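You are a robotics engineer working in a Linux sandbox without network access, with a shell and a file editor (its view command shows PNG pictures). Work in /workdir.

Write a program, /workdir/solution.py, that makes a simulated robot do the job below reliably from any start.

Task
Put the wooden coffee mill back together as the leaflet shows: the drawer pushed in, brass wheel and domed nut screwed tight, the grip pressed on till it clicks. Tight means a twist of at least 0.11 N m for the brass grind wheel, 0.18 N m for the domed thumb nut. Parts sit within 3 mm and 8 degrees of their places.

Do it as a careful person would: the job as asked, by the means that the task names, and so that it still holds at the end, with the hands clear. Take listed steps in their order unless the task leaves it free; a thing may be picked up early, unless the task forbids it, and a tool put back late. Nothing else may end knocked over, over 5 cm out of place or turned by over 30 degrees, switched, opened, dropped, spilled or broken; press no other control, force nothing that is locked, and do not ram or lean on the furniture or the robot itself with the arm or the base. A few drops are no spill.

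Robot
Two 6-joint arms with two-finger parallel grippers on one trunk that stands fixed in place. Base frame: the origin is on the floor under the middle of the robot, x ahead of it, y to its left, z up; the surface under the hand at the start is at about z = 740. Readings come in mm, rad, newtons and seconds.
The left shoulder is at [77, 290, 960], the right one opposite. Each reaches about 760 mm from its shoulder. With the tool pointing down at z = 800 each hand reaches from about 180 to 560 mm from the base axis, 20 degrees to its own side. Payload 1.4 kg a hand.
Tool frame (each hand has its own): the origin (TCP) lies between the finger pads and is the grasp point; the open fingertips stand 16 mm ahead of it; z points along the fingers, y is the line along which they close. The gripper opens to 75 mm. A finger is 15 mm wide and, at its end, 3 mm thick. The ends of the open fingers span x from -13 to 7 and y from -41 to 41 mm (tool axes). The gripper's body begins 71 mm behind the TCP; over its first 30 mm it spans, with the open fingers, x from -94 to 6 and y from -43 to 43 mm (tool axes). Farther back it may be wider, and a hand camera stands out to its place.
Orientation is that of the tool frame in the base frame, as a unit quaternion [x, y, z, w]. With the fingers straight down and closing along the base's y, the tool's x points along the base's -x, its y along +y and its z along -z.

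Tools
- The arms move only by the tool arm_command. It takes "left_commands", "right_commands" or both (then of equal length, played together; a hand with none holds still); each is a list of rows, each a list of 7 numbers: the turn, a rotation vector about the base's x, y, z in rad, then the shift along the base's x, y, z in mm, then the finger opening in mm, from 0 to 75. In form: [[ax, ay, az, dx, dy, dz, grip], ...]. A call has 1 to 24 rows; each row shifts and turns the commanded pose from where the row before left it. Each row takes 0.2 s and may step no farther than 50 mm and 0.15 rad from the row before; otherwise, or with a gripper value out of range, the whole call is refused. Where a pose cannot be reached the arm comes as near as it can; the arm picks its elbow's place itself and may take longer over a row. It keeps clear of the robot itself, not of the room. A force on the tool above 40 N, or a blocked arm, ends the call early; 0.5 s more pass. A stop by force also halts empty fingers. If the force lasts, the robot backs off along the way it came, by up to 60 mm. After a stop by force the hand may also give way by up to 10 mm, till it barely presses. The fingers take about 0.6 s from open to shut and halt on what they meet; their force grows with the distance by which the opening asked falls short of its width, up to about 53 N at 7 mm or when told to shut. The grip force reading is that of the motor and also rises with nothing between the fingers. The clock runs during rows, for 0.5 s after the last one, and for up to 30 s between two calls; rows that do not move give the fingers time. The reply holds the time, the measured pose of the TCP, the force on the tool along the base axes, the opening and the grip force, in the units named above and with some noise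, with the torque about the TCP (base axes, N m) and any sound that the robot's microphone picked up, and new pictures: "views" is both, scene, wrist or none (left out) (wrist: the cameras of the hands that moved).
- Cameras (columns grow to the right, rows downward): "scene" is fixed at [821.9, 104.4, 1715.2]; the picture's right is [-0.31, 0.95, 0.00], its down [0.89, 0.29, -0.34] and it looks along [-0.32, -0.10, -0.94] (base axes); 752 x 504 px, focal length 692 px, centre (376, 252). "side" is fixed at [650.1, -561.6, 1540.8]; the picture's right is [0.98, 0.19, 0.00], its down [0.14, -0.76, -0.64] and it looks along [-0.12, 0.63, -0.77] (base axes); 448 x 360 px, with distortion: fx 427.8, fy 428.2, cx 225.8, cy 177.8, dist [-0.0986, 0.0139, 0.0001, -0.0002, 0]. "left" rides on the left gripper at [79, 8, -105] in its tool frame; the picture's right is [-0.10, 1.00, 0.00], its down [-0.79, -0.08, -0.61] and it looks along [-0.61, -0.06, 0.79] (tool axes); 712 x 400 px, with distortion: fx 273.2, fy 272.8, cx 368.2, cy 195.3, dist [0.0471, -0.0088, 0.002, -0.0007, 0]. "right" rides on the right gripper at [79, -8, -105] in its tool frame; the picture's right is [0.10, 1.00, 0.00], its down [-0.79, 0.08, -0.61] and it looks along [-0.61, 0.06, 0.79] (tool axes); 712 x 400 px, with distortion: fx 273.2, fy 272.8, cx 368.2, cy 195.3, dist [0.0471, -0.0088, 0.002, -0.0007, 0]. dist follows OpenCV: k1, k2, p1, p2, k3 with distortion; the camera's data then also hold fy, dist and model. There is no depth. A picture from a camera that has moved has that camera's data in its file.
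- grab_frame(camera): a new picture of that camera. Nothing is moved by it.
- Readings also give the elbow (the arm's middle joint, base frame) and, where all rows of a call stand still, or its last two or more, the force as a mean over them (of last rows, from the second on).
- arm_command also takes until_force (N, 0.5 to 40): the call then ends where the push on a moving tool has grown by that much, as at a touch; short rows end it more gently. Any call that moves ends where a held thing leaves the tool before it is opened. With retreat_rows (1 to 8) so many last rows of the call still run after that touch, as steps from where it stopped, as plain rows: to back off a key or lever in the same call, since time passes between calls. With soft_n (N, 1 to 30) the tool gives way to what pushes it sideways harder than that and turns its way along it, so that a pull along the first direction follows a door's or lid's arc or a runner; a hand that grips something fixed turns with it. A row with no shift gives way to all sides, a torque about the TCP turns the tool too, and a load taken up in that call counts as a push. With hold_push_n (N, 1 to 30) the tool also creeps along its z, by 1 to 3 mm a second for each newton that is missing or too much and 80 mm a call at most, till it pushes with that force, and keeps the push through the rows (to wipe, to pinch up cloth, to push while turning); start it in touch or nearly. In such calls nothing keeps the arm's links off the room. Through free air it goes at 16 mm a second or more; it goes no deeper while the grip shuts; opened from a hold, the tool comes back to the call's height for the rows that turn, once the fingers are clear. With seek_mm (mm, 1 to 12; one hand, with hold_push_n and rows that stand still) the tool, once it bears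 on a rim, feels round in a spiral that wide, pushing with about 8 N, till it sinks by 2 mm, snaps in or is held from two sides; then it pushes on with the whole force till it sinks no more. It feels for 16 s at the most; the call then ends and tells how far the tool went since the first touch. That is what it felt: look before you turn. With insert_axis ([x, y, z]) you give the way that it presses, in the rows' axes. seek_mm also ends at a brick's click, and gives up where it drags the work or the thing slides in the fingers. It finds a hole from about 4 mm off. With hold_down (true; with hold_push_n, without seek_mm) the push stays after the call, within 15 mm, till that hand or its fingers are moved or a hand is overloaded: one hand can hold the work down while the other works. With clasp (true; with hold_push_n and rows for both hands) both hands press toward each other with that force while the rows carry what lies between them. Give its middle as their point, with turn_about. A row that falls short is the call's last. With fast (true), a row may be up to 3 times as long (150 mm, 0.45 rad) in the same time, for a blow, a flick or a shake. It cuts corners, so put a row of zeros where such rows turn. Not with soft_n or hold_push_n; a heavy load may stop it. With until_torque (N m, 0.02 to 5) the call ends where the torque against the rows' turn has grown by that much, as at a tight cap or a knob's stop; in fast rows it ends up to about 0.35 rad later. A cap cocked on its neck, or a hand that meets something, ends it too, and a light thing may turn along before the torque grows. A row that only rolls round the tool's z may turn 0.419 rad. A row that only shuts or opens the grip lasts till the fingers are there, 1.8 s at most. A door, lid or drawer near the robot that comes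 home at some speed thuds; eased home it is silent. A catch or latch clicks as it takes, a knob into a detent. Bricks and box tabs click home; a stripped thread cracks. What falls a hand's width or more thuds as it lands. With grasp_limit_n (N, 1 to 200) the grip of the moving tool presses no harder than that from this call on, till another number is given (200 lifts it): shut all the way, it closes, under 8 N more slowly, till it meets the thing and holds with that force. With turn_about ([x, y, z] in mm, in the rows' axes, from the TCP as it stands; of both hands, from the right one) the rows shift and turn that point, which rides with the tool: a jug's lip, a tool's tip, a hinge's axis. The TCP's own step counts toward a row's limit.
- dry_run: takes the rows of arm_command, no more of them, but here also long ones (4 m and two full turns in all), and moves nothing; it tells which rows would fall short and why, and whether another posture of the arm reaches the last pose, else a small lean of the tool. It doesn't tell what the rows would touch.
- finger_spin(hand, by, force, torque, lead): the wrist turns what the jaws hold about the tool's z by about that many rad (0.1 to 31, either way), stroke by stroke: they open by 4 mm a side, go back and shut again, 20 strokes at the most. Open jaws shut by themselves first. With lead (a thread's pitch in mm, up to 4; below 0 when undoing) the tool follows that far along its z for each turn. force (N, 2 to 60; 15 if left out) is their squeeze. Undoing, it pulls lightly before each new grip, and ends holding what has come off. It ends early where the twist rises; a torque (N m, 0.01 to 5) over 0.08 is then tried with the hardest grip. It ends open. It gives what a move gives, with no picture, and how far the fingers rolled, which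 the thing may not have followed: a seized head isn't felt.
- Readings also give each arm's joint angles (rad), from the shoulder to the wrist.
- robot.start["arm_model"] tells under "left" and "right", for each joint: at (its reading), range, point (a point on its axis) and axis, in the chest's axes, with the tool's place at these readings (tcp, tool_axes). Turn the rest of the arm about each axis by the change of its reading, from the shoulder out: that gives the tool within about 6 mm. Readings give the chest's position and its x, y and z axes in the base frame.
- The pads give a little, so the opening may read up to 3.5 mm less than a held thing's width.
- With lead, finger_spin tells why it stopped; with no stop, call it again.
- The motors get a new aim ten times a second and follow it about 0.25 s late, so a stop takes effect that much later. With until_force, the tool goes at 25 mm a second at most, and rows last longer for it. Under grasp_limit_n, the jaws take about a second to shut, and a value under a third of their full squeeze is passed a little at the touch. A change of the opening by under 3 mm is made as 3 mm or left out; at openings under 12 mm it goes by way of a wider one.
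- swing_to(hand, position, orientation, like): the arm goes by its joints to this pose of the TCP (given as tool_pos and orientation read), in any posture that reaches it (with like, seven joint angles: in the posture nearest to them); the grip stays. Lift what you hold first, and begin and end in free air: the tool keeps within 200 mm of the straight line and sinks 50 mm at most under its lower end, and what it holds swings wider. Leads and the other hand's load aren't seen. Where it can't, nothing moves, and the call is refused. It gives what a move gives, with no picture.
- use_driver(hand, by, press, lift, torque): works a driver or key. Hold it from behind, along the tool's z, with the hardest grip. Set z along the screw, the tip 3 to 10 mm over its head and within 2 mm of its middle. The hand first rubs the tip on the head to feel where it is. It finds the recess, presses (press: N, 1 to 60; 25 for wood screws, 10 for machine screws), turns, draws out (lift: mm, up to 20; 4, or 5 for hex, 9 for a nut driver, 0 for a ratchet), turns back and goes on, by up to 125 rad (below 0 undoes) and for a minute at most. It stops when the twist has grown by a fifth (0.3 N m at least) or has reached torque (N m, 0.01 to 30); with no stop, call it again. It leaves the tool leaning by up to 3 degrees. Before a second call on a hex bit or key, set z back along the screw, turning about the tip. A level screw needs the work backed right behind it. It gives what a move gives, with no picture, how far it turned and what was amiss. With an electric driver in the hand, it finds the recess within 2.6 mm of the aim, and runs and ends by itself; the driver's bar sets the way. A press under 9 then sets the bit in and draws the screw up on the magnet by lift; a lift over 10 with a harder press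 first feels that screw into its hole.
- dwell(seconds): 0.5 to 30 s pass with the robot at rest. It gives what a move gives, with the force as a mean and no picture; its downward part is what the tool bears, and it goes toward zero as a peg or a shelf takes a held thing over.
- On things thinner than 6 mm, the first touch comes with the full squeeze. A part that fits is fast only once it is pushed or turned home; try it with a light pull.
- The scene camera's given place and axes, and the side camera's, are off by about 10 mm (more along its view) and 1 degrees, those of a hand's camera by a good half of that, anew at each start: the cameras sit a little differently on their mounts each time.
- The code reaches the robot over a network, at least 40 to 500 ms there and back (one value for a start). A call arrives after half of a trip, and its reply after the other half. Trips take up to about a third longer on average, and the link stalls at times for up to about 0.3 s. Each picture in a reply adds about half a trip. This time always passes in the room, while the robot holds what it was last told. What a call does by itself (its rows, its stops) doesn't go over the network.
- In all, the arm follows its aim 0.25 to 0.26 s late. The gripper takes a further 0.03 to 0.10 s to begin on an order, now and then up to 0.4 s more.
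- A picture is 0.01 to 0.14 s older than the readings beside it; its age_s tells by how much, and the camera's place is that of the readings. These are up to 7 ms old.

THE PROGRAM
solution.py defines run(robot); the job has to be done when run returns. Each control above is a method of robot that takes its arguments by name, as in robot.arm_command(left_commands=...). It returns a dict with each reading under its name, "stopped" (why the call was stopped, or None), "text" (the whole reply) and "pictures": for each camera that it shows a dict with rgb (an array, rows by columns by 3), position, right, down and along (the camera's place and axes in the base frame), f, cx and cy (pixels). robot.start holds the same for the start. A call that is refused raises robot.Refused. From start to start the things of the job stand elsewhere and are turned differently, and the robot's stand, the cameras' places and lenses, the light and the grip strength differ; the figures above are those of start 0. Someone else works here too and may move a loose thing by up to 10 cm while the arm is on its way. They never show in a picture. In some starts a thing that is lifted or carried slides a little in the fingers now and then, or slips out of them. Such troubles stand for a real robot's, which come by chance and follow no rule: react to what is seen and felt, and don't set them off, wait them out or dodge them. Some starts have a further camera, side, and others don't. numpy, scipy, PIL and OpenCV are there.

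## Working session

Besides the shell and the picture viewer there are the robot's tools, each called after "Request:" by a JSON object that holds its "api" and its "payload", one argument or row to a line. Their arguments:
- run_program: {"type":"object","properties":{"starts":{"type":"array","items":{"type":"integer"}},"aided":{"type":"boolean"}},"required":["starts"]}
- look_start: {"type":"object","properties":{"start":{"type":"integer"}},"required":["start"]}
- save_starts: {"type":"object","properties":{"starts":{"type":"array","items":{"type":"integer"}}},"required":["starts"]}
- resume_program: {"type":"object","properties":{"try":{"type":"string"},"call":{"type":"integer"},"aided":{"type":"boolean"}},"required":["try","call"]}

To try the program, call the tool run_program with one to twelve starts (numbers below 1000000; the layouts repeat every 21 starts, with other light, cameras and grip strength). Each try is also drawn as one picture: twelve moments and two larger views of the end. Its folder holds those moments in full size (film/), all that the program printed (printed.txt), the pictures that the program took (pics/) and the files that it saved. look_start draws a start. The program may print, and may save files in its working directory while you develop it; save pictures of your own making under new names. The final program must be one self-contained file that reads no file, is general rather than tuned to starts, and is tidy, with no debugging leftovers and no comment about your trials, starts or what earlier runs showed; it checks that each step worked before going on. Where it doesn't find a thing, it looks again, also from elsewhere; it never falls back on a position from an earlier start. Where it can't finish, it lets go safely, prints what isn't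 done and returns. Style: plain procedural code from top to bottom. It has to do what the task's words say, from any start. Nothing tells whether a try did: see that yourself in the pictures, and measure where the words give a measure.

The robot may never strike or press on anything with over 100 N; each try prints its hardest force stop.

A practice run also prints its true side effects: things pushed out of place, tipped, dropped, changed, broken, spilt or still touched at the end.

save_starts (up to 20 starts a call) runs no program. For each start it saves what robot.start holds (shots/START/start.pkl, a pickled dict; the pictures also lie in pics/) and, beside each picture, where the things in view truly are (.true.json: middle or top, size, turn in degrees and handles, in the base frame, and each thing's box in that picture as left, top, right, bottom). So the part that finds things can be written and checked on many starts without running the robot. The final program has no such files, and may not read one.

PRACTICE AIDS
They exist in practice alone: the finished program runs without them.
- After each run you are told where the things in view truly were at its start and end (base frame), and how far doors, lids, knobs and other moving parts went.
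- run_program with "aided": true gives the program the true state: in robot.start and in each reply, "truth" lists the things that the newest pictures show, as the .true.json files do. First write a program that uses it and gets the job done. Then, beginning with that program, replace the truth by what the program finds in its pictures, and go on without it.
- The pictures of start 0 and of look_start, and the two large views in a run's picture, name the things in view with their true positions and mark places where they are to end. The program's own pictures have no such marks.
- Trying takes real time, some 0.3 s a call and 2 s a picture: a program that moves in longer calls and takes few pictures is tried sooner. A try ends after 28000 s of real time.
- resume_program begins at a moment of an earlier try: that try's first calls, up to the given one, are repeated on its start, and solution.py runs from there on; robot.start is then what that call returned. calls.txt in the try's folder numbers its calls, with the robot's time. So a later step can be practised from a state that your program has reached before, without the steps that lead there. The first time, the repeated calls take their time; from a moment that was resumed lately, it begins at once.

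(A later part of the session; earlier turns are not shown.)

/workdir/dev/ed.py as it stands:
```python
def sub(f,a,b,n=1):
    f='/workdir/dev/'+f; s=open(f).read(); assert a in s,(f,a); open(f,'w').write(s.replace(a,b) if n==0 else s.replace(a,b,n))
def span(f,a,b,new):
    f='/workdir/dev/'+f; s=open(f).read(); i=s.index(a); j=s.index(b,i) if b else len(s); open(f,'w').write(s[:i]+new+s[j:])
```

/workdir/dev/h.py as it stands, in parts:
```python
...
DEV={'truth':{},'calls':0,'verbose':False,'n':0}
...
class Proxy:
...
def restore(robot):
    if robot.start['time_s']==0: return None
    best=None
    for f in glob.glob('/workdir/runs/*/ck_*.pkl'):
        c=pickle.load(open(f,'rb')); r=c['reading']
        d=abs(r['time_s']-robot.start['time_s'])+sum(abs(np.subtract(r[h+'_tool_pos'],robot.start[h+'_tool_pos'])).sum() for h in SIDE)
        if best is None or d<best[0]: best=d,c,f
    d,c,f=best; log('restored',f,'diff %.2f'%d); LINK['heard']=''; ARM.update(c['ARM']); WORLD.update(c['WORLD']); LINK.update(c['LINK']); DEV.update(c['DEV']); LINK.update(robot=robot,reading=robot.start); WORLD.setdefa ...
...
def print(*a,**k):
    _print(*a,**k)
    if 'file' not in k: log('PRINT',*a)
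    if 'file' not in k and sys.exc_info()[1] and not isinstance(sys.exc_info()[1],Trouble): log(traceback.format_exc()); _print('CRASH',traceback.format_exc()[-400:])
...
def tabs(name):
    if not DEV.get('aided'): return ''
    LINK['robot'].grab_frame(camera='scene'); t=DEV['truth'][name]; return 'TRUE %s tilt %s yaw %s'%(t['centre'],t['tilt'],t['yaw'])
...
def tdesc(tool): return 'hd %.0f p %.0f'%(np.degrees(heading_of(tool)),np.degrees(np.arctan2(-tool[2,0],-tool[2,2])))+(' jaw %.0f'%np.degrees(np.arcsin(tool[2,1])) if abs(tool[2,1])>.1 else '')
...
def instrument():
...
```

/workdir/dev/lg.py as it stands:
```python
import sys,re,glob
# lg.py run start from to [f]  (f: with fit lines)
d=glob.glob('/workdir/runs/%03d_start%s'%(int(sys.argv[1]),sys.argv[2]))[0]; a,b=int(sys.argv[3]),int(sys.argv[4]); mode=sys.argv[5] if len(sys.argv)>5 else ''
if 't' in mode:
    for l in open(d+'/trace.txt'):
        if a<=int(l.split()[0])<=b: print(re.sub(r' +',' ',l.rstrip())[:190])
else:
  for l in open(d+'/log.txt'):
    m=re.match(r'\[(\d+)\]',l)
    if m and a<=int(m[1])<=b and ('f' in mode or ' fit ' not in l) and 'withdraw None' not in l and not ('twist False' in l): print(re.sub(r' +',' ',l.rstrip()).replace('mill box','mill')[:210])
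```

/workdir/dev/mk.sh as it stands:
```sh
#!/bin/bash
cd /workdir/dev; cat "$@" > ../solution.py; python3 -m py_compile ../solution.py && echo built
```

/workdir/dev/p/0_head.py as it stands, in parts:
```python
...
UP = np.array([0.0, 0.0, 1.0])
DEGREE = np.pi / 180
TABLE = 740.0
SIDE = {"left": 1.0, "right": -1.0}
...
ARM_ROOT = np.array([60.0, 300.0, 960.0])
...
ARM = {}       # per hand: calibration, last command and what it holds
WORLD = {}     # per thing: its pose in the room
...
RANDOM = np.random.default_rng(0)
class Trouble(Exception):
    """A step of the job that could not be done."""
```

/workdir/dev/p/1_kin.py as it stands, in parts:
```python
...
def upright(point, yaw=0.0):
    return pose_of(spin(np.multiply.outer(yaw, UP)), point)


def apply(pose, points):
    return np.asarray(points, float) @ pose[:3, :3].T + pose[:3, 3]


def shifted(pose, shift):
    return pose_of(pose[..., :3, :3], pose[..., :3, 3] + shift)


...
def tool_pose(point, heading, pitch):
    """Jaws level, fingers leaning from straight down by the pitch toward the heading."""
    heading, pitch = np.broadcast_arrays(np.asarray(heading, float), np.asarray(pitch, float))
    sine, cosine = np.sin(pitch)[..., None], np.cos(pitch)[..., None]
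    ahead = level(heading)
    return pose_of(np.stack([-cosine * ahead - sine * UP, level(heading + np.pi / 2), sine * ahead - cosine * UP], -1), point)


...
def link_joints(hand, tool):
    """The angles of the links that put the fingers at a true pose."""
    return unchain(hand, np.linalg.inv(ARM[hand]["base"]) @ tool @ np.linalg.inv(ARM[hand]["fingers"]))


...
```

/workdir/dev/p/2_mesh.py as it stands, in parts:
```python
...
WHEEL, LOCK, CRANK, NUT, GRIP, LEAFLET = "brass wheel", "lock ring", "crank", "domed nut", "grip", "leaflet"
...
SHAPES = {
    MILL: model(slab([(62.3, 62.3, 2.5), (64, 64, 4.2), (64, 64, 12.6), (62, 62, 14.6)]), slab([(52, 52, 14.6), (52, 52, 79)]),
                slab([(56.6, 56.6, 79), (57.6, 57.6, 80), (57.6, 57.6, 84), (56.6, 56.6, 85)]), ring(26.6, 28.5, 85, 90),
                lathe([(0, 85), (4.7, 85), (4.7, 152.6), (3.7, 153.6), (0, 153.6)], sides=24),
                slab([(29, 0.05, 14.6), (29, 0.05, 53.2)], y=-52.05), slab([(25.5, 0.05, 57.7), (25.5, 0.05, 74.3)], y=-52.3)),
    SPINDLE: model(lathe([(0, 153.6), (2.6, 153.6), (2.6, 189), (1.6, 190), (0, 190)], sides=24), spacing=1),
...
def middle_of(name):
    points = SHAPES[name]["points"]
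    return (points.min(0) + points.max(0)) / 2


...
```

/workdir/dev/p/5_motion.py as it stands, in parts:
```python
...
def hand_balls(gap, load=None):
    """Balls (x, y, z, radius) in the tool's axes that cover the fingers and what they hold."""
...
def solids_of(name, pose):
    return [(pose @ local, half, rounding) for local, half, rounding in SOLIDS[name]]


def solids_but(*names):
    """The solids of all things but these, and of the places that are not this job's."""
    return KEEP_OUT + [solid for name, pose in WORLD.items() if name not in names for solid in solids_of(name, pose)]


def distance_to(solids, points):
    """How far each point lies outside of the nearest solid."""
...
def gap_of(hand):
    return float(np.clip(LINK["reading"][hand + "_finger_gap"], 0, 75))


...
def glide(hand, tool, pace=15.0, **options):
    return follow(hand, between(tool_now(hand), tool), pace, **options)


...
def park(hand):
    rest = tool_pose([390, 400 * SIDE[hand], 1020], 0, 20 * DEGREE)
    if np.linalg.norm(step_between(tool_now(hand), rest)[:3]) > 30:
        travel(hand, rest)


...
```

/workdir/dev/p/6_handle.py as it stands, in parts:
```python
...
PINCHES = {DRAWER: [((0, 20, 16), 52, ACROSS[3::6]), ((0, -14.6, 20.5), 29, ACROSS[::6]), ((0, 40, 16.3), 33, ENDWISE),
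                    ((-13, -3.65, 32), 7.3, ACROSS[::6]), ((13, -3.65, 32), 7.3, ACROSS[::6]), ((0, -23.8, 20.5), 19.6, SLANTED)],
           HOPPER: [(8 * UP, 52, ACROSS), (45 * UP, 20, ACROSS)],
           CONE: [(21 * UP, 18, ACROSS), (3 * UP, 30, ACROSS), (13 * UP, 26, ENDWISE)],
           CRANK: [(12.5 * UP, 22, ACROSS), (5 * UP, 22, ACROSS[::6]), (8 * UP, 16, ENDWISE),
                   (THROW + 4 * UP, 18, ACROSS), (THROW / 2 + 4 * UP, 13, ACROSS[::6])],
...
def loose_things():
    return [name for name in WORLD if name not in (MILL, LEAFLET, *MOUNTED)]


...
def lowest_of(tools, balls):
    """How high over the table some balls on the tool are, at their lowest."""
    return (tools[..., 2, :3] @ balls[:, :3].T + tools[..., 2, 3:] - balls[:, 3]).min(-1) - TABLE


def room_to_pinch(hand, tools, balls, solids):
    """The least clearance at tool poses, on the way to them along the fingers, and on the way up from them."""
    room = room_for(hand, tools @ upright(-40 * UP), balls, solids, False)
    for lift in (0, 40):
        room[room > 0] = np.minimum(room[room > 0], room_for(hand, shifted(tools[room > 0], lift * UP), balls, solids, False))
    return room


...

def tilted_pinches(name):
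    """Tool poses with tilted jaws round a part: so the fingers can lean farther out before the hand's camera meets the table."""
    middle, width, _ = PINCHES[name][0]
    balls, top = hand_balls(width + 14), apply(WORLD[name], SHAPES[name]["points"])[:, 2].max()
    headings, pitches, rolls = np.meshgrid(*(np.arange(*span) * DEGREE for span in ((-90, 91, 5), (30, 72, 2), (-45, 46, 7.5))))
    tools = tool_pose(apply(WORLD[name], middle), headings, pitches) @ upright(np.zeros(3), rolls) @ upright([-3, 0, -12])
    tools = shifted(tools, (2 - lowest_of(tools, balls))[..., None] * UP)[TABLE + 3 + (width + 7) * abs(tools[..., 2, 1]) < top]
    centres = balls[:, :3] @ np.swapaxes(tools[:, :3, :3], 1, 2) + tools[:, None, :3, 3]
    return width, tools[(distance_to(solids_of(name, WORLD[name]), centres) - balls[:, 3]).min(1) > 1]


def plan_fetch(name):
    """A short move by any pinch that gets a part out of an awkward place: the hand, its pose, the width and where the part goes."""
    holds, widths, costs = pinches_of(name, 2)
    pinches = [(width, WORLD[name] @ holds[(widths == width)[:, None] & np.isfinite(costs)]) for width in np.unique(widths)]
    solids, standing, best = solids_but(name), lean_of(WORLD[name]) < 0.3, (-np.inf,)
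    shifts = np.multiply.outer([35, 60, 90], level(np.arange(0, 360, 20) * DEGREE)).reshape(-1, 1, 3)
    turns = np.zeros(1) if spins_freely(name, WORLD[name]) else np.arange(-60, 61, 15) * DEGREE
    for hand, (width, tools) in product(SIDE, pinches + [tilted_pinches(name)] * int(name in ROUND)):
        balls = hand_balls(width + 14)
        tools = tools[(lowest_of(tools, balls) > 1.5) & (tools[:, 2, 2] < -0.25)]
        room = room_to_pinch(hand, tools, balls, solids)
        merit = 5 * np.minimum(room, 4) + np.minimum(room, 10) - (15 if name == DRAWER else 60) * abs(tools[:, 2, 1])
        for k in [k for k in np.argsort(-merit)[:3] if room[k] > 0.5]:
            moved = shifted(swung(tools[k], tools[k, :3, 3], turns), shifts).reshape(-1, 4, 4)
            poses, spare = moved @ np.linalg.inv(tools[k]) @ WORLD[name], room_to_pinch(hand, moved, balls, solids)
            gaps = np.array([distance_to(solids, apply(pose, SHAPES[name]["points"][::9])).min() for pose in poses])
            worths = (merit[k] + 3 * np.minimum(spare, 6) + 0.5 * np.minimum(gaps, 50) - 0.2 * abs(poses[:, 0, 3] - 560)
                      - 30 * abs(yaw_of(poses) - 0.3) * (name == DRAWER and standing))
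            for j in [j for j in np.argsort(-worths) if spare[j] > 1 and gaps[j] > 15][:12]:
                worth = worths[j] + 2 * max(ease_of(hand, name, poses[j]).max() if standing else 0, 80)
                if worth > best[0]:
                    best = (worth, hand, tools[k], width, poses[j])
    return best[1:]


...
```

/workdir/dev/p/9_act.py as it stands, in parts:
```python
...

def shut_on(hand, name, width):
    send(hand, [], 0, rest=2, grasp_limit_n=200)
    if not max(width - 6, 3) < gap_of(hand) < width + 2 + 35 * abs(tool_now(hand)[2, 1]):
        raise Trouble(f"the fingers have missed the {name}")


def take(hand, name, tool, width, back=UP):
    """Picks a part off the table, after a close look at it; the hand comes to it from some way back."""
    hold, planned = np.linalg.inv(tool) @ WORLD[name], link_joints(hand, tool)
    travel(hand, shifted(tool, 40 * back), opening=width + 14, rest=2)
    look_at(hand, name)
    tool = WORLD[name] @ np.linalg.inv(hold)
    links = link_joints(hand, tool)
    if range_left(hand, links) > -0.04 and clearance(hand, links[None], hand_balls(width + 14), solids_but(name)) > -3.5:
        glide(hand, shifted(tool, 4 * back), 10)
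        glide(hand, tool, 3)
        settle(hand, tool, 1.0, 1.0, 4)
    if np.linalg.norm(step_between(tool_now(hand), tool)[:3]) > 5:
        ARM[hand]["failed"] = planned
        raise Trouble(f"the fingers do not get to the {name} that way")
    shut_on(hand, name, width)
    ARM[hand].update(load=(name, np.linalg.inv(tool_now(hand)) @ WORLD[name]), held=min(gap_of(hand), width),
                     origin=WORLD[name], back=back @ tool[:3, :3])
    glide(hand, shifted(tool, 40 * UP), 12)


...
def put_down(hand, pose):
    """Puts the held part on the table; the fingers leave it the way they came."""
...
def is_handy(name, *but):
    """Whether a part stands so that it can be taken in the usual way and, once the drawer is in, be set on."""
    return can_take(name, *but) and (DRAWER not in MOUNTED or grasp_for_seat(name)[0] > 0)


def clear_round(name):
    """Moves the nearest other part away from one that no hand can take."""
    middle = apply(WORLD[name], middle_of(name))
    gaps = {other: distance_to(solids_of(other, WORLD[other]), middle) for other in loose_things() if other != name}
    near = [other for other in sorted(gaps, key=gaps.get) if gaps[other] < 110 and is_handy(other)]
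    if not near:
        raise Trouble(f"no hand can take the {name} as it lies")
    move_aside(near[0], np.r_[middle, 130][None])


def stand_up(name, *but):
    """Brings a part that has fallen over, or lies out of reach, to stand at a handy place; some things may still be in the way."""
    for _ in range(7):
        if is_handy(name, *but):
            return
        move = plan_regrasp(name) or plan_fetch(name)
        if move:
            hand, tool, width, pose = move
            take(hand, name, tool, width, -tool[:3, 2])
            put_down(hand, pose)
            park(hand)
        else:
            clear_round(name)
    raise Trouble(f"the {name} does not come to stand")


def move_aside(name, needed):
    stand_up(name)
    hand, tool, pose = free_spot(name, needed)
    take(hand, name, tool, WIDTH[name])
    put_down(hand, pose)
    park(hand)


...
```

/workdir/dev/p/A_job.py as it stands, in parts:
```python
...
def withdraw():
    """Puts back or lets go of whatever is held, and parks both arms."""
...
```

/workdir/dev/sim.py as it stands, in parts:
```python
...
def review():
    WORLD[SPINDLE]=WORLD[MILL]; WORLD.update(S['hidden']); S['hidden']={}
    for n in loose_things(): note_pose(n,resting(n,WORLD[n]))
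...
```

```bash
cd /workdir/dev; grep -H -E "jaw" ../runs/0[5-7]*/log.txt | grep " take " | cut -c9-160; grep -A3 -E "take domed" ../runs/057_start39/log.txt | head -30; grep -E "take |put down" ../runs/057_start39/log.txt | tail -8
```

```text
052_start18/log.txt:[518] take domed nut left hd -60 p 56 jaw 26 [715.4   8.4 740. ] lean 0 cpu 29
053_start21/log.txt:[664] take domed nut right hd 33 p 41 jaw 27 [613.7  -2.6 752.8] lean 90 cpu 460
053_start26/log.txt:[289] take hopper right hd -60 p 28 jaw 54 [ 449.5 -245.6  763.5] lean 65 cpu 128
053_start26/log.txt:[290] take hopper right hd -59 p 27 jaw 54 [ 449.  -244.8  763.5] lean 64 cpu 141
053_start26/log.txt:[291] take hopper right hd -59 p 27 jaw 54 [ 448.9 -244.5  763.5] lean 64 cpu 154
053_start26/log.txt:[292] take hopper right hd -59 p 27 jaw 54 [ 448.9 -244.3  763.5] lean 64 cpu 166
053_start26/log.txt:[293] take hopper right hd -59 p 27 jaw 54 [ 448.8 -244.3  763.5] lean 64 cpu 180
053_start39/log.txt:[191] take drawer right hd 59 p 46 jaw -17 [ 707.5 -167.6  740. ] lean 0 cpu 121
053_start39/log.txt:[204] take drawer right hd 59 p 46 jaw -17 [ 707.2 -168.2  740. ] lean 0 cpu 127
053_start39/log.txt:[214] take drawer right hd 59 p 46 jaw -17 [ 707.3 -167.3  740. ] lean 0 cpu 132
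053_start39/log.txt:[226] take drawer right hd 59 p 46 jaw -17 [ 706.9 -165.7  740. ] lean 0 cpu 138
057_start39/log.txt:[517] take domed nut left hd -59 p 58 jaw 26 [714.1   8.  740. ] lean 0 cpu 126
057_start39/log.txt:[552] take domed nut left hd -52 p 56 jaw 26 [724.6  27.8 739.8] lean 0 cpu 202
067_start63/log.txt:[688] take grip right hd 85 p 46 jaw -29 [696.9  12.2 750.8] lean 81 cpu 189
067_start63/log.txt:[702] take grip right hd 83 p 41 jaw -27 [694.8 -49.1 749.9] lean 81 cpu 215
067_start63/log.txt:[716] take grip right hd 60 p 55 jaw 9 [ 691.7 -109.8  749.7] lean 81 cpu 239
067_start63/log.txt:[732] take grip right hd -24 p 36 jaw 20 [ 580.5 -163.2  750.6] lean 81 cpu 262
068_start20/log.txt:[86] take drawer right hd 58 p 55 jaw -15 [727.8 -68.6 740. ] lean 0 cpu 3
070_start66/log.txt:[84] take drawer right hd -81 p -7 jaw 53 [739.3 -99.9 740. ] lean 0 cpu 3
071_start55/log.txt:[86] take drawer right hd -76 p 13 jaw 53 [753.8 -91.  740. ] lean 0 cpu 3
071_start55/log.txt:[116] take drawer right hd -76 p 13 jaw 52 [751.6 -91.4 739.6] lean 0 cpu 92
072_start102/log.txt:[481] take domed nut left hd -75 p 56 jaw 33 [714.2   7.3 740. ] lean 0 cpu 118
072_start102/log.txt:[514] take domed nut left hd -69 p 58 jaw 33 [726.7   9.7 740. ] lean 0 cpu 192
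072_start104/log.txt:[83] take drawer right hd 58 p 55 jaw -20 [728. -68. 740.] lean 0 cpu 74
072_start87/log.txt:[86] take drawer right hd -80 p 5 jaw 50 [740.2 -99.3 740. ] lean 0 cpu 81
072_start92/log.txt:[106] take drawer right hd -103 p -15 jaw 30 [ 701.5 -130.8  740. ] lean 0 cpu 126
072_start97/log.txt:[83] take drawer right hd -75 p -5 jaw 60 [752.1 -91.5 740. ] lean 0 cpu 78
[517] take domed nut left hd -59 p 58 jaw 26 [714.1   8.  740. ] lean 0 cpu 126
[519]    fit 1  domed nut 1.00/60 d[ 0.8 -3.7 -1.8] 0.0
[519]    fit 1  domed nut 0.98/60 d[ 4.3 -6.6 -1.5] 0.0
[525]   shut at [13.9 -6.1 20. ]
--
[552] take domed nut left hd -52 p 56 jaw 26 [724.6  27.8 739.8] lean 0 cpu 202
[554]    fit 1  domed nut 1.00/63 d[ 2.4 -3.4 -2. ] 0.0
[554]    fit 1  domed nut 0.94/65 d[ 4.1 -5.5 -1.1] 0.0
[560]   shut at [13.6 -6.2 19.7]
--
[571] take domed nut left hd -25 p 52 [706.2  59.6 738.8] lean 0 cpu 203
[577]    fit 2  domed nut 0.92/85 d[ 5.9 -2.3 -2.7] 0.0
[577]    fit 2  domed nut 0.83/78 d[ 2.  -0.1 -1.2] 0.0
[577] PRINT Trying again, as the domed nut cannot be taken that way.
--
[579] take domed nut left hd -20 p 52 [711.1  58.1 740. ] lean 0 cpu 204
[582]    fit 1  domed nut 0.86/58 d[ 3.4 -2.8 -3.3] 0.0
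[582]    fit 1  domed nut 0.98/61 d[ 2.4 -1.  -0.9] 0.0
[584]   shut at [ 9.1 -0.7 16.2]
[457] take lock ring left hd -45 p 37 [404.2 138.8 740.2] lean 0 cpu 95
[488] take crank left hd -38 p 40 [506.8 151.2 740. ] lean 0 cpu 99
[517] take domed nut left hd -59 p 58 jaw 26 [714.1   8.  740. ] lean 0 cpu 126
[552] take domed nut left hd -52 p 56 jaw 26 [724.6  27.8 739.8] lean 0 cpu 202
[569] put down [703.1  55.4 739.8]
[571] take domed nut left hd -25 p 52 [706.2  59.6 738.8] lean 0 cpu 203
[579] take domed nut left hd -20 p 52 [711.1  58.1 740. ] lean 0 cpu 204
[696] take grip left hd -20 p 40 [638.4  95.6 740. ] lean 0 cpu 212
```

```bash
cd /workdir/dev; python3 lg.py 057 39 516 586 | grep -v "fit [2-9]" | head -40; python3 lg.py 052 18 516 546 | head -30; cat p/7_find.py
```

```text
[517] no regrasp domed nut
[517] fetch domed nut left hd -59 p 58 jaw 26 to [683.6 59.6 740. ] cpu 126
[517] take domed nut left hd -59 p 58 jaw 26 [714.1 8. 740. ] lean 0 cpu 126
[525] shut at [13.9 -6.1 20. ]
[526] PRINT Trying again, as the fingers have missed the domed nut.
[528] overlook
[537] overlook
[546] cands domed nut 1 | 0.46 0.88 [727. 28.] 0 | 0.37 0.71 [724. 27.] 90 | 0.30 0.61 [724. 24.] 180 | 0.21 0.45 [ 321. -256.] 0
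[546] cands domed nut 8 | 0.46 0.89 [727. 28.] 0 | 0.44 0.89 [727. 28.] 0 | 0.44 0.89 [727. 28.] 0 | 0.34 0.69 [723. 29.] 90
[551] cands domed nut 2 | 0.43 0.82 [725. 28.] 0 | 0.42 0.82 [725. 28.] 0 | 0.28 0.50 [719. 36.] 90 | 0.28 0.58 [712. 36.] 180
[552] examined domed nut True [724.6 27.8 750.6] 0 TRUE [717.0, 29.0, 751.0] tilt 0 yaw 109.0
[552] no regrasp domed nut
[552] fetch domed nut left hd -52 p 56 jaw 26 to [703.1 55.4 739.8] cpu 202
[552] take domed nut left hd -52 p 56 jaw 26 [724.6 27.8 739.8] lean 0 cpu 202
[560] shut at [13.6 -6.2 19.7]
[562] took domed nut gap 21.8
[569] put down [703.1 55.4 739.8]
[571] take domed nut left hd -25 p 52 [706.2 59.6 738.8] lean 0 cpu 203
[577] PRINT Trying again, as the domed nut cannot be taken that way.
[579] take domed nut left hd -20 p 52 [711.1 58.1 740. ] lean 0 cpu 204
[584] shut at [ 9.1 -0.7 16.2]
[586] took domed nut gap 24.4
[586] ease 122
[518] no regrasp domed nut
[518] fetch domed nut left hd -60 p 56 jaw 26 to [685.5 60.4 740. ] cpu 29
[518] take domed nut left hd -60 p 56 jaw 26 [715.4 8.4 740. ] lean 0 cpu 29
[526] unsettled [-0.5 -0.1 -1.5]
[526] shut at [13.4 -5.6 19.1]
[528] took domed nut gap 22.3
[534] put down [685.5 60.4 740. ]
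[536] take domed nut left hd -25 p 49 [690.8 55.7 738.4] lean 0 cpu 30
[545] shut at [ 7.8 -0. 16.5]
# ---------------------------------------------------------------- finding things

# Per thing, in logarithms of its colour over the table's: how bright it is, its red over green and its green over blue.
COLOUR = {MILL: (-1.12, 0.04, -0.03), DRAWER: (-0.58, 0.28, 0.35), CONE: (-0.44, 0, 0), BURR: (-1.33, 0, 0), SLEEVE: (0, 0, 0),
          HOPPER: (-1.4, -0.53, 0.07), WHEEL: (-0.5, 0.23, 0.95), LOCK: (-0.65, 0.9, 0.05), CRANK: (-1.22, 0.02, -0.05),
          NUT: (-0.34, 0, -0.03), GRIP: (-0.23, 0.2, 0.34)}
LEAST_MERIT = 0.15
EASIEST_FIRST = [HOPPER, DRAWER, BURR, CRANK, WHEEL, LOCK, GRIP, CONE, NUT, SLEEVE]


def table_spots(step):
    spots = grid(420, step) + [580, 0, TABLE]
    return spots[abs(spots[:, 0] - 580) < 290]


def likeness_map(view, name, mask):
    """Per pixel, how well the picture has a thing's colour."""
    spots = grid(200, 10) + [600, 0, TABLE]
    colours, clear = (next(sampled(view, image, spots, np.zeros((1, 3))))[0] for image in (view["image"], mask))
    ratio = np.log((view["image"] + np.float32(6)) / (np.median(colours[clear > 0] if clear.any() else colours, axis=0) + 6))
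    tint = ratio @ [[1 / 3, 1, 0], [1 / 3, -1, 1], [1 / 3, 0, -1]]
    spread = np.r_[0.45, 0.09 + 0.35 * np.abs(COLOUR[name][1:])]
    return (np.exp(-0.5 * (((tint - COLOUR[name]) / spread) ** 2).sum(2)) * mask).astype(np.float32)


def turns_of(name, pose):
    """The turns about the vertical in which to look for a thing. The mill faces away from the robot, as the leaflet does."""
    if name == MILL:
        return yaw_of(WORLD.get(MILL, upright(np.zeros(3), np.pi / 2))) + np.arange(-44, 46, 4) * DEGREE
    if spins_freely(name, pose):
        return np.zeros(1)
    return np.arange(0, 360, 6 if name in (DRAWER, CRANK) else 12) * DEGREE


def sightings(view, name, down=-UP, count=4):
    """Poses on the table at which a picture shows something like a thing with some side down, and how well it does; the best first."""
    mask = view["free"].copy()
    for other, pose in WORLD.items():
        if other != name and (name != MILL or other not in MOUNTED):
            blot(mask, view, apply(pose, SHAPES[other]["points"][::3]), 1)
    likeness, surface = likeness_map(view, name, mask), surface_of(name)
    rest = shifted(resting(name, upright(-middle_of(name)), down), -TABLE * UP)
    spots = table_spots(4 if name == MILL else 2.5)
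    near = sampled(view, cv2.GaussianBlur(likeness, (0, 0), 4), apply(rest, middle_of(name))[None], spots)
    spots = spots[np.concatenate(list(near))[:, 0] > (0.3 if name == MILL else 0.12)]
    view = {**view, "slope": slope_map(view, mask), "free": np.ones_like(mask), "fingers": {}}
    tiles = np.rint(spots[:, :2] / 140) @ [1, 99]
    scores, yaws = np.zeros(len(spots)), np.zeros(len(spots))
    for tile in np.unique(tiles):
        inside = np.where(tiles == tile)[0]
        centre = spots[inside].mean(0)
        for yaw in turns_of(name, rest):
            pose, shifts = upright(centre, yaw) @ rest, spots[inside] - centre
            edges, length = edge_score(view, name, pose, shifts, {})
            colour = np.concatenate([part.mean(1) for part in sampled(view, likeness, apply(pose, surface), shifts)])
            score = edges / (length + 5) * np.sqrt(colour)
            yaws[inside[score > scores[inside]]] = yaw
            scores[inside] = np.maximum(scores[inside], score)
    found = []
    while len(found) < count and scores.max(initial=0) > 0:
        best = scores.argmax()
        found.append((scores[best], upright(spots[best], yaws[best]) @ rest))
        scores[np.linalg.norm(spots - spots[best], axis=1) < 22] = 0
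    return found


def find_leaflet(view):
    """The leaflet stands between the robot and the work, and faces the work."""
    shifts = grid(120, 4)
    return best_place([view], LEAFLET, upright([275, 0, TABLE], np.arange(66, 115, 2) * DEGREE), shifts[abs(shifts[:, 0]) < 55])[0]


def checked(name, pose, views, span=4):
    """Makes a sighting exact in some pictures; returns how much of the outline lies on edges, and the pose."""
    ways = [pose] if spins_freely(name, pose) or name == MILL else [pose, swung(pose, apply(pose, middle_of(name)), np.pi)]
    pose, _ = best_place(views, name, ways, grid(span, 1.5))
    poses, quality, _ = fit(views, {name: pose}, {name: STANDING}, (4, 3, 2, 1.5, 1.2, 1))
    share, length = quality[name]
    return share * length / (length + 10), best_turn(views[:3], SPOKES, poses[name], 90) if name == HOPPER else poses[name]


def candidates(name, overviews, closeups, downs=(-UP,), span=4):
    """Where a thing may be: its sightings in some pictures, checked in further ones. Each has a merit, a share of edges and a pose."""
    found = []
    for score, pose, view in sorted(((*seen, view) for view in overviews for down in downs for seen in sightings(view, name, down)),
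                                    key=lambda seen: -seen[0])[:12]:
        if score > LEAST_MERIT:
            others = sorted((other for other in closeups if other is not view),
                            key=lambda other: -len(seen_edges(other, name, pose, WORLD)))
            share, pose = checked(name, pose, [view] + others[:8], span)
            found.append((score * share, share, pose))
    return sorted((choice for choice in found if choice[0] > LEAST_MERIT), key=lambda choice: -choice[0])


def examine(name, pose):
    """Looks closely, from two sides, whether a part lies about where it was sighted and on which side; returns whether it does."""
    middle, views = apply(pose, middle_of(name)), []
    hand, WORLD[name] = "left" if middle[1] > 0 else "right", pose
    for across in (45 * DEGREE, -45 * DEGREE):
        watch(hand, middle, 0, across, 45 * DEGREE)
        views.append(look(hand))
    park(hand)
    del WORLD[name]
    choices = [checked(name, pose, views)] + [choice[1:] for choice in candidates(name, views, views, downs_of(name))[:3]]
    share, pose = max(choices, key=lambda choice: choice[0])
    if share > GOOD_SHARE:
        WORLD[name] = pose
    return name in WORLD


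def overlook(hand):
    """Pictures of the table from above, from several places."""
    views = []
    for x, y, heading in ((470, 330, -40), (470, 260, 0), (400, 120, 0), (420, 170, -70)):
        tool = tool_pose([x, y * SIDE[hand], 1010], heading * SIDE[hand] * DEGREE, 24 * DEGREE)
        if room_for(hand, tool, hand_balls(75), solids_but()) > 20:
            travel(hand, tool, opening=75, rest=2)
            views.append(look(hand))
    park(hand)
    return views


def review():
    """With both arms parked, looks whether the things are still where they were, and finds those that are not."""
    scene = look("scene")
    WORLD[SPINDLE] = WORLD[MILL]
    lost = [name for name in EASIEST_FIRST if name not in WORLD]
    for name in [MILL] + loose_things():
        note_pose(name, resting(name, WORLD[name]))
        poses, quality, _ = fit([scene], {name: WORLD[name]}, {name: STANDING * [0.3, 0.3, 1, 1, 1, 0.3]}, (3, 2, 1.5, 1.2))
        if quality[name][0] > GOOD_SHARE:
            note_pose(name, poses[name])
        elif quality[name][1] > 15:
            lost.append(name)
            if name != MILL:
                forget(name)
    closeups = [view for hand in SIDE for view in overlook(hand)] if lost else []
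    if MILL in lost:
        for _, _, pose in candidates(MILL, [scene], closeups)[:1]:
            note_pose(MILL, pose)
    for name in (name for name in EASIEST_FIRST if name in lost):
        places = [pose for overviews in ([scene], closeups)
                  for _, _, pose in candidates(name, overviews, closeups, downs_of(name))[:2]]
        if not any(examine(name, pose) for pose in places):
            print(f"The {name} is not seen on the table.")
```

```bash
cd /workdir/dev; cat > x.py <<'E'
from ed import *
span('p/6_handle.py','def tilted_pinches(name):','def plan_fetch(name):','''def tilted_pinches(name):
    """Tool poses with tilted jaws round a part: so the fingers can lean farther out before the hand's camera meets the table.

    The lower finger brushes the table, and the upper one still meets the part where it is wide.
    """
    (middle, width, _), points = PINCHES[name][0], SHAPES[name]["points"]
    balls, top = hand_balls(width + 14), apply(WORLD[name], points[np.hypot(*points[:, :2].T) > 0.42 * width])[:, 2].max()
    headings, pitches, rolls = np.meshgrid(*(np.arange(*span) * DEGREE for span in ((-90, 91, 5), (30, 72, 2), (-45, 46, 5))))
    tools = tool_pose(apply(WORLD[name], middle), headings, pitches) @ upright(np.zeros(3), rolls) @ upright([-3, 0, -12])
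    tools = shifted(tools, (1 - lowest_of(tools, hand_balls(width)))[..., None] * UP)[TABLE + 2 + width * abs(tools[..., 2, 1]) < top]
    centres = balls[:, :3] @ np.swapaxes(tools[:, :3, :3], 1, 2) + tools[:, None, :3, 3]
    return width, tools[(distance_to(solids_of(name, WORLD[name]), centres) - balls[:, 3]).min(1) > 1]


''')
sub('p/6_handle.py','''for width in np.unique(widths)]
    solids, standing''','''for width in np.unique(widths)]
    pinches = [(width, tools[lowest_of(tools, hand_balls(width + 14)) > 1.5]) for width, tools in pinches]
    solids, standing''')
sub('p/6_handle.py','''        balls = hand_balls(width + 14)
        tools = tools[(lowest_of(tools, balls) > 1.5) & (tools[:, 2, 2] < -0.25)]
''','''        balls, tools = hand_balls(width + 14), tools[tools[:, 2, 2] < -0.25]
''')
sub('p/9_act.py','''    hold, planned = np.linalg.inv(tool) @ WORLD[name], link_joints(hand, tool)
''','''    # Tilted jaws stay a little higher till they shut, to keep the lower finger off the table.
    spare = np.clip(2 - lowest_of(tool, hand_balls(width + 14)), 0, 10 * abs(tool[2, 1]))
    planned, tool = link_joints(hand, tool), shifted(tool, spare * UP)
    hold = np.linalg.inv(tool) @ WORLD[name]
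''')
sub('p/9_act.py','''    shut_on(hand, name, width)
    ARM[hand].update(load''','''    if spare > 1:
        glide(hand, shifted(tool, -(spare + 1.5) * UP), 3)
    shut_on(hand, name, width)
    ARM[hand].update(load''')
span('p/9_act.py','def clear_round(name):','def stand_up(','''def clear_round(name):
    """Moves the nearest other part away from one that no hand can take, or out of the way to it."""
    middle = apply(WORLD[name], middle_of(name))
    way = middle + np.outer([0, 0.12], (ARM_ROOT * [1, np.sign(middle[1]), 0] - middle) * [1, 1, 0])
    gaps = {other: distance_to(solids_of(other, WORLD[other]), way).min() for other in loose_things() if other != name}
    near = [other for other in sorted(gaps, key=gaps.get) if gaps[other] < 105 and is_handy(other)]
    if not near:
        raise Trouble(f"no hand can take the {name} as it lies")
    move_aside(near[0], np.c_[way, [125, 125]])


''')
E
python3 x.py; cat ed.py; sed -n '/^def tilted/,/^def swept/p' p/6_handle.py | head -30; python3 t85.py | tail -7; cat e25.py
```

```text
def sub(f,a,b,n=1):
    f='/workdir/dev/'+f; s=open(f).read(); assert a in s,(f,a); open(f,'w').write(s.replace(a,b) if n==0 else s.replace(a,b,n))
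def span(f,a,b,new):
    f='/workdir/dev/'+f; s=open(f).read(); i=s.index(a); j=s.index(b,i) if b else len(s); open(f,'w').write(s[:i]+new+s[j:])
def tilted_pinches(name):
    """Tool poses with tilted jaws round a part: so the fingers can lean farther out before the hand's camera meets the table.

    The lower finger brushes the table, and the upper one still meets the part where it is wide.
    """
    (middle, width, _), points = PINCHES[name][0], SHAPES[name]["points"]
    balls, top = hand_balls(width + 14), apply(WORLD[name], points[np.hypot(*points[:, :2].T) > 0.42 * width])[:, 2].max()
    headings, pitches, rolls = np.meshgrid(*(np.arange(*span) * DEGREE for span in ((-90, 91, 5), (30, 72, 2), (-45, 46, 5))))
    tools = tool_pose(apply(WORLD[name], middle), headings, pitches) @ upright(np.zeros(3), rolls) @ upright([-3, 0, -12])
    tools = shifted(tools, (1 - lowest_of(tools, hand_balls(width)))[..., None] * UP)[TABLE + 2 + width * abs(tools[..., 2, 1]) < top]
    centres = balls[:, :3] @ np.swapaxes(tools[:, :3, :3], 1, 2) + tools[:, None, :3, 3]
    return width, tools[(distance_to(solids_of(name, WORLD[name]), centres) - balls[:, 3]).min(1) > 1]


def plan_fetch(name):
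    """A short move by any pinch that gets a part out of an awkward place: the hand, its pose, the width and where the part goes."""
    holds, widths, costs = pinches_of(name, 2)
    pinches = [(width, WORLD[name] @ holds[(widths == width)[:, None] & np.isfinite(costs)]) for width in np.unique(widths)]
    pinches = [(width, tools[lowest_of(tools, hand_balls(width + 14)) > 1.5]) for width, tools in pinches]
    solids, standing, best = solids_but(name), lean_of(WORLD[name]) < 0.3, (-np.inf,)
    shifts = np.multiply.outer([35, 60, 90], level(np.arange(0, 360, 20) * DEGREE)).reshape(-1, 1, 3)
    turns = np.zeros(1) if spins_freely(name, WORLD[name]) else np.arange(-60, 61, 15) * DEGREE
    for hand, (width, tools) in product(SIDE, pinches + [tilted_pinches(name)] * int(name in ROUND)):
        balls, tools = hand_balls(width + 14), tools[tools[:, 2, 2] < -0.25]
        room = room_to_pinch(hand, tools, balls, solids)
        merit = 5 * np.minimum(room, 4) + np.minimum(room, 10) - (15 if name == DRAWER else 60) * abs(tools[:, 2, 1])
        for k in [k for k in np.argsort(-merit)[:3] if room[k] > 0.5]:
            moved = shifted(swung(tools[k], tools[k, :3, 3], turns), shifts).reshape(-1, 4, 4)
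            poses, spare = moved @ np.linalg.inv(tools[k]) @ WORLD[name], room_to_pinch(hand, moved, balls, solids)
            gaps = np.array([distance_to(solids, apply(pose, SHAPES[name]["points"][::9])).min() for pose in poses])
domed nut usual to 702; tilted [(702, 8), (708, 8), (714, 17), (720, 26), (726, 30)]
brass wheel usual to 702; tilted [(702, 8), (708, 8), (714, 17)]
lock ring usual to 702; tilted [(702, 8), (708, 12)]
grip usual to 720; tilted [(702, 8), (708, 8)]
sleeve usual to 711; tilted [(702, 8), (708, 12), (714, 21), (720, 26), (726, 30), (732, 39), (738, 40)]
cone burr usual to 720; tilted []
ring burr usual to 711; tilted [(702, 4), (708, 8), (714, 13), (720, 21)]
real_run=run
def run(robot):
    robot=Proxy(robot); done=restore(robot); DEV['aided']=bool(DEV['truth']); instrument()
    if done is None: begin(robot)
    def cal():
        attempt(survey); LINK['first']=WORLD[MILL]
        if DEV['aided']:
            LINK['robot'].grab_frame(camera='scene'); T=true_world(); G=WORLD[MILL]@np.linalg.inv(T[MILL])
            log('survey errors',np.array([np.linalg.norm((WORLD[n]-G@T[n])[:2,3]) if n in WORLD and n in T else -1 for n in PARTS]))
    steps=[('drawer',lambda:fit_drawer(LINK['first']),())]+[(n.replace(' ','_'),fit_part,(n,)) for n in PARTS[1:]]
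    names=[s[0] for s in steps]; name='cal'
    try:
        if done is None: cal(); checkpoint('cal')
        for name,f,a in steps[:1]:
            attempt(f,*a); checkpoint(name)
        withdraw(); print('DONE',DEV['calls'])
    except Exception: print('FAILED in',name,DEV['calls'],traceback.format_exc()[-300:])
    import resource; log('rss',resource.getrusage(0).ru_maxrss//1000,'cpu',time.process_time())
```

```bash
cd /workdir/dev; grep CK ../runs/072_start102/log.txt; cat > e26.py <<'E'
def run(robot):
    robot=Proxy(robot); done=restore(robot); DEV['aided']=True; instrument()
    for h in SIDE: ARM[h]['avoid']=np.inf
    withdraw(); review(); clear_round(NUT); home=WORLD[NUT]
    for lo,hi in ((.2,.32),(.32,.4),(.4,.47),(.47,.6),(.32,.4),(.4,.47),(.47,.6),(.4,.6)):
        try:
            w,tools=tilted_pinches(NUT); room=room_to_pinch('left',tools,hand_balls(w+14),solids_but(NUT)); s=abs(tools[:,2,1])
            ok=np.where((room>.5)&(s>lo)&(s<hi))[0]
            if not len(ok): print('none',lo,WORLD[NUT][:3,3]); continue
            t=tools[RANDOM.choice(ok)]; print('try',tdesc(t),WORLD[NUT][:2,3],tabs(NUT))
            take('left',NUT,t,w,-t[:3,2]); print('  gap',gap_of('left'),tabs(NUT)); put_down('left',ARM['left']['origin']); park('left')
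        except Exception as e:
            print('  FAIL',e,tabs(NUT)); withdraw(); review()
    withdraw()
E
./mk.sh p/*.py h.py e26.py
```

```text
[80] CK cal call 80 t 185.5 cpu 54
[171] CK drawer call 171 t 384.9 cpu 74
[204] CK cone_burr call 204 t 442.8 cpu 78
[241] CK ring_burr call 241 t 510.8 cpu 81
[280] CK sleeve call 280 t 584.4 cpu 84
[325] CK hopper call 325 t 667.1 cpu 91
[415] CK brass_wheel call 415 t 991.9 cpu 97
[447] CK lock_ring call 447 t 1046.0 cpu 101
[476] CK crank call 476 t 1100.2 cpu 106
built
```

Request:
{"api": "resume_program", "payload": {
  "try": "runs/072_start102",
  "call": 80,
  "aided": true
}}

```text
start 102: the program ran to its end; ended at 922 s after 247 calls; force stops 0; side effects: none; picture: runs/073_start102/film.png
truly, at the start (base frame, mm): table mill box middle [455.0, 8.0, 835.0], turned 84.0 degrees; cone burr middle [606.0, -44.0, 753.0], turned 65.0 degrees; ring burr middle [450.0, -113.0, 750.0], turned 92.0 degrees; white sleeve middle [534.0, -182.0, 751.0], turned 77.0 degrees; green hopper middle [442.0, -228.0, 764.0], turned 79.0 degrees; red lock ring middle [407.0, 204.0, 744.0], turned 111.0 degrees; black crank middle [511.0, 188.0, 751.0], turned 72.0 degrees; grounds tray middle [711.0, -83.0, 759.0], turned 10.0 degrees; brass grind wheel middle [431.0, 126.0, 746.0], turned 59.0 degrees; domed thumb nut middle [705.0, 9.0, 751.0], turned 127.0 degrees; wooden crank grip middle [631.0, 97.0, 759.0], turned 76.0 degrees; leaflet middle [261.0, -10.0, 873.0], turned 90.0 degrees; leaflet middle [261.0, -620.0, 873.0], turned 90.0 degrees; blue clock rim middle [490.0, -415.0, 749.0], turned 90.0 degrees; tide clock case middle [515.0, -620.0, 760.0], turned 90.0 degrees
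truly, at the end (base frame, mm): table mill box middle [455.0, 8.0, 835.0], turned 84.0 degrees; cone burr middle [606.0, -44.0, 753.0], turned 65.0 degrees; ring burr middle [450.0, -113.0, 750.0], turned 92.0 degrees; white sleeve middle [534.0, -182.0, 751.0], turned 77.0 degrees; green hopper middle [442.0, -228.0, 764.0], turned 79.0 degrees; red lock ring middle [407.0, 204.0, 744.0], turned 111.0 degrees; black crank middle [511.0, 188.0, 751.0], turned 72.0 degrees; grounds tray middle [647.0, -193.0, 759.0], turned 20.0 degrees; brass grind wheel middle [431.0, 126.0, 746.0], turned 59.0 degrees; domed thumb nut middle [720.0, 58.0, 751.0], turned 28.0 degrees; wooden crank grip middle [631.0, 97.0, 759.0], turned 76.0 degrees; blue clock rim middle [490.0, -415.0, 749.0], turned 90.0 degrees; leaflet middle [261.0, -620.0, 873.0], turned 90.0 degrees; red clock hand middle [634.0, -393.0, 746.0], turned 160.0 degrees; tide clock case middle [515.0, -620.0, 760.0], turned 90.0 degrees; clock cell middle [644.0, -485.0, 755.0], turned 90.0 degrees
none 0.2 [714.1   7.3 740. ]
none 0.32 [714.1   7.3 740. ]
try hd -61 p 56 jaw 26 [714.1   7.3] TRUE [705.0, 9.0, 751.0] tilt 0 yaw 127.0
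  FAIL the fingers have missed the domed nut TRUE [713.0, 16.0, 751.0] tilt 0 yaw 122.0
try hd -68 p 57 jaw 30 [720.6  20.5] TRUE [713.0, 23.0, 751.0] tilt 0 yaw 117.0
  FAIL the fingers have missed the domed nut TRUE [717.0, 29.0, 751.0] tilt 0 yaw 112.0
try hd -49 p 55 jaw 21 [724.7  38.1] TRUE [716.0, 41.0, 751.0] tilt 0 yaw 109.0
  FAIL the fingers have missed the domed nut TRUE [720.0, 53.0, 751.0] tilt 0 yaw 82.0
try hd 7 p 54 jaw -25 [731.  71.] TRUE [722.0, 74.0, 751.0] tilt 0 yaw 75.0
  FAIL the fingers have missed the domed nut TRUE [715.0, 54.0, 751.0] tilt 0 yaw 69.0
try hd 6 p 51 jaw -28 [724.2  50.6] TRUE [715.0, 54.0, 751.0] tilt 0 yaw 69.0
  FAIL the fingers have missed the domed nut TRUE [715.0, 39.0, 751.0] tilt 0 yaw 40.0
try hd -64 p 55 jaw 30 [723.2  35.5] TRUE [715.0, 39.0, 751.0] tilt 0 yaw 40.0
  FAIL the fingers have missed the domed nut TRUE [721.0, 48.0, 751.0] tilt 0 yaw 33.0
```

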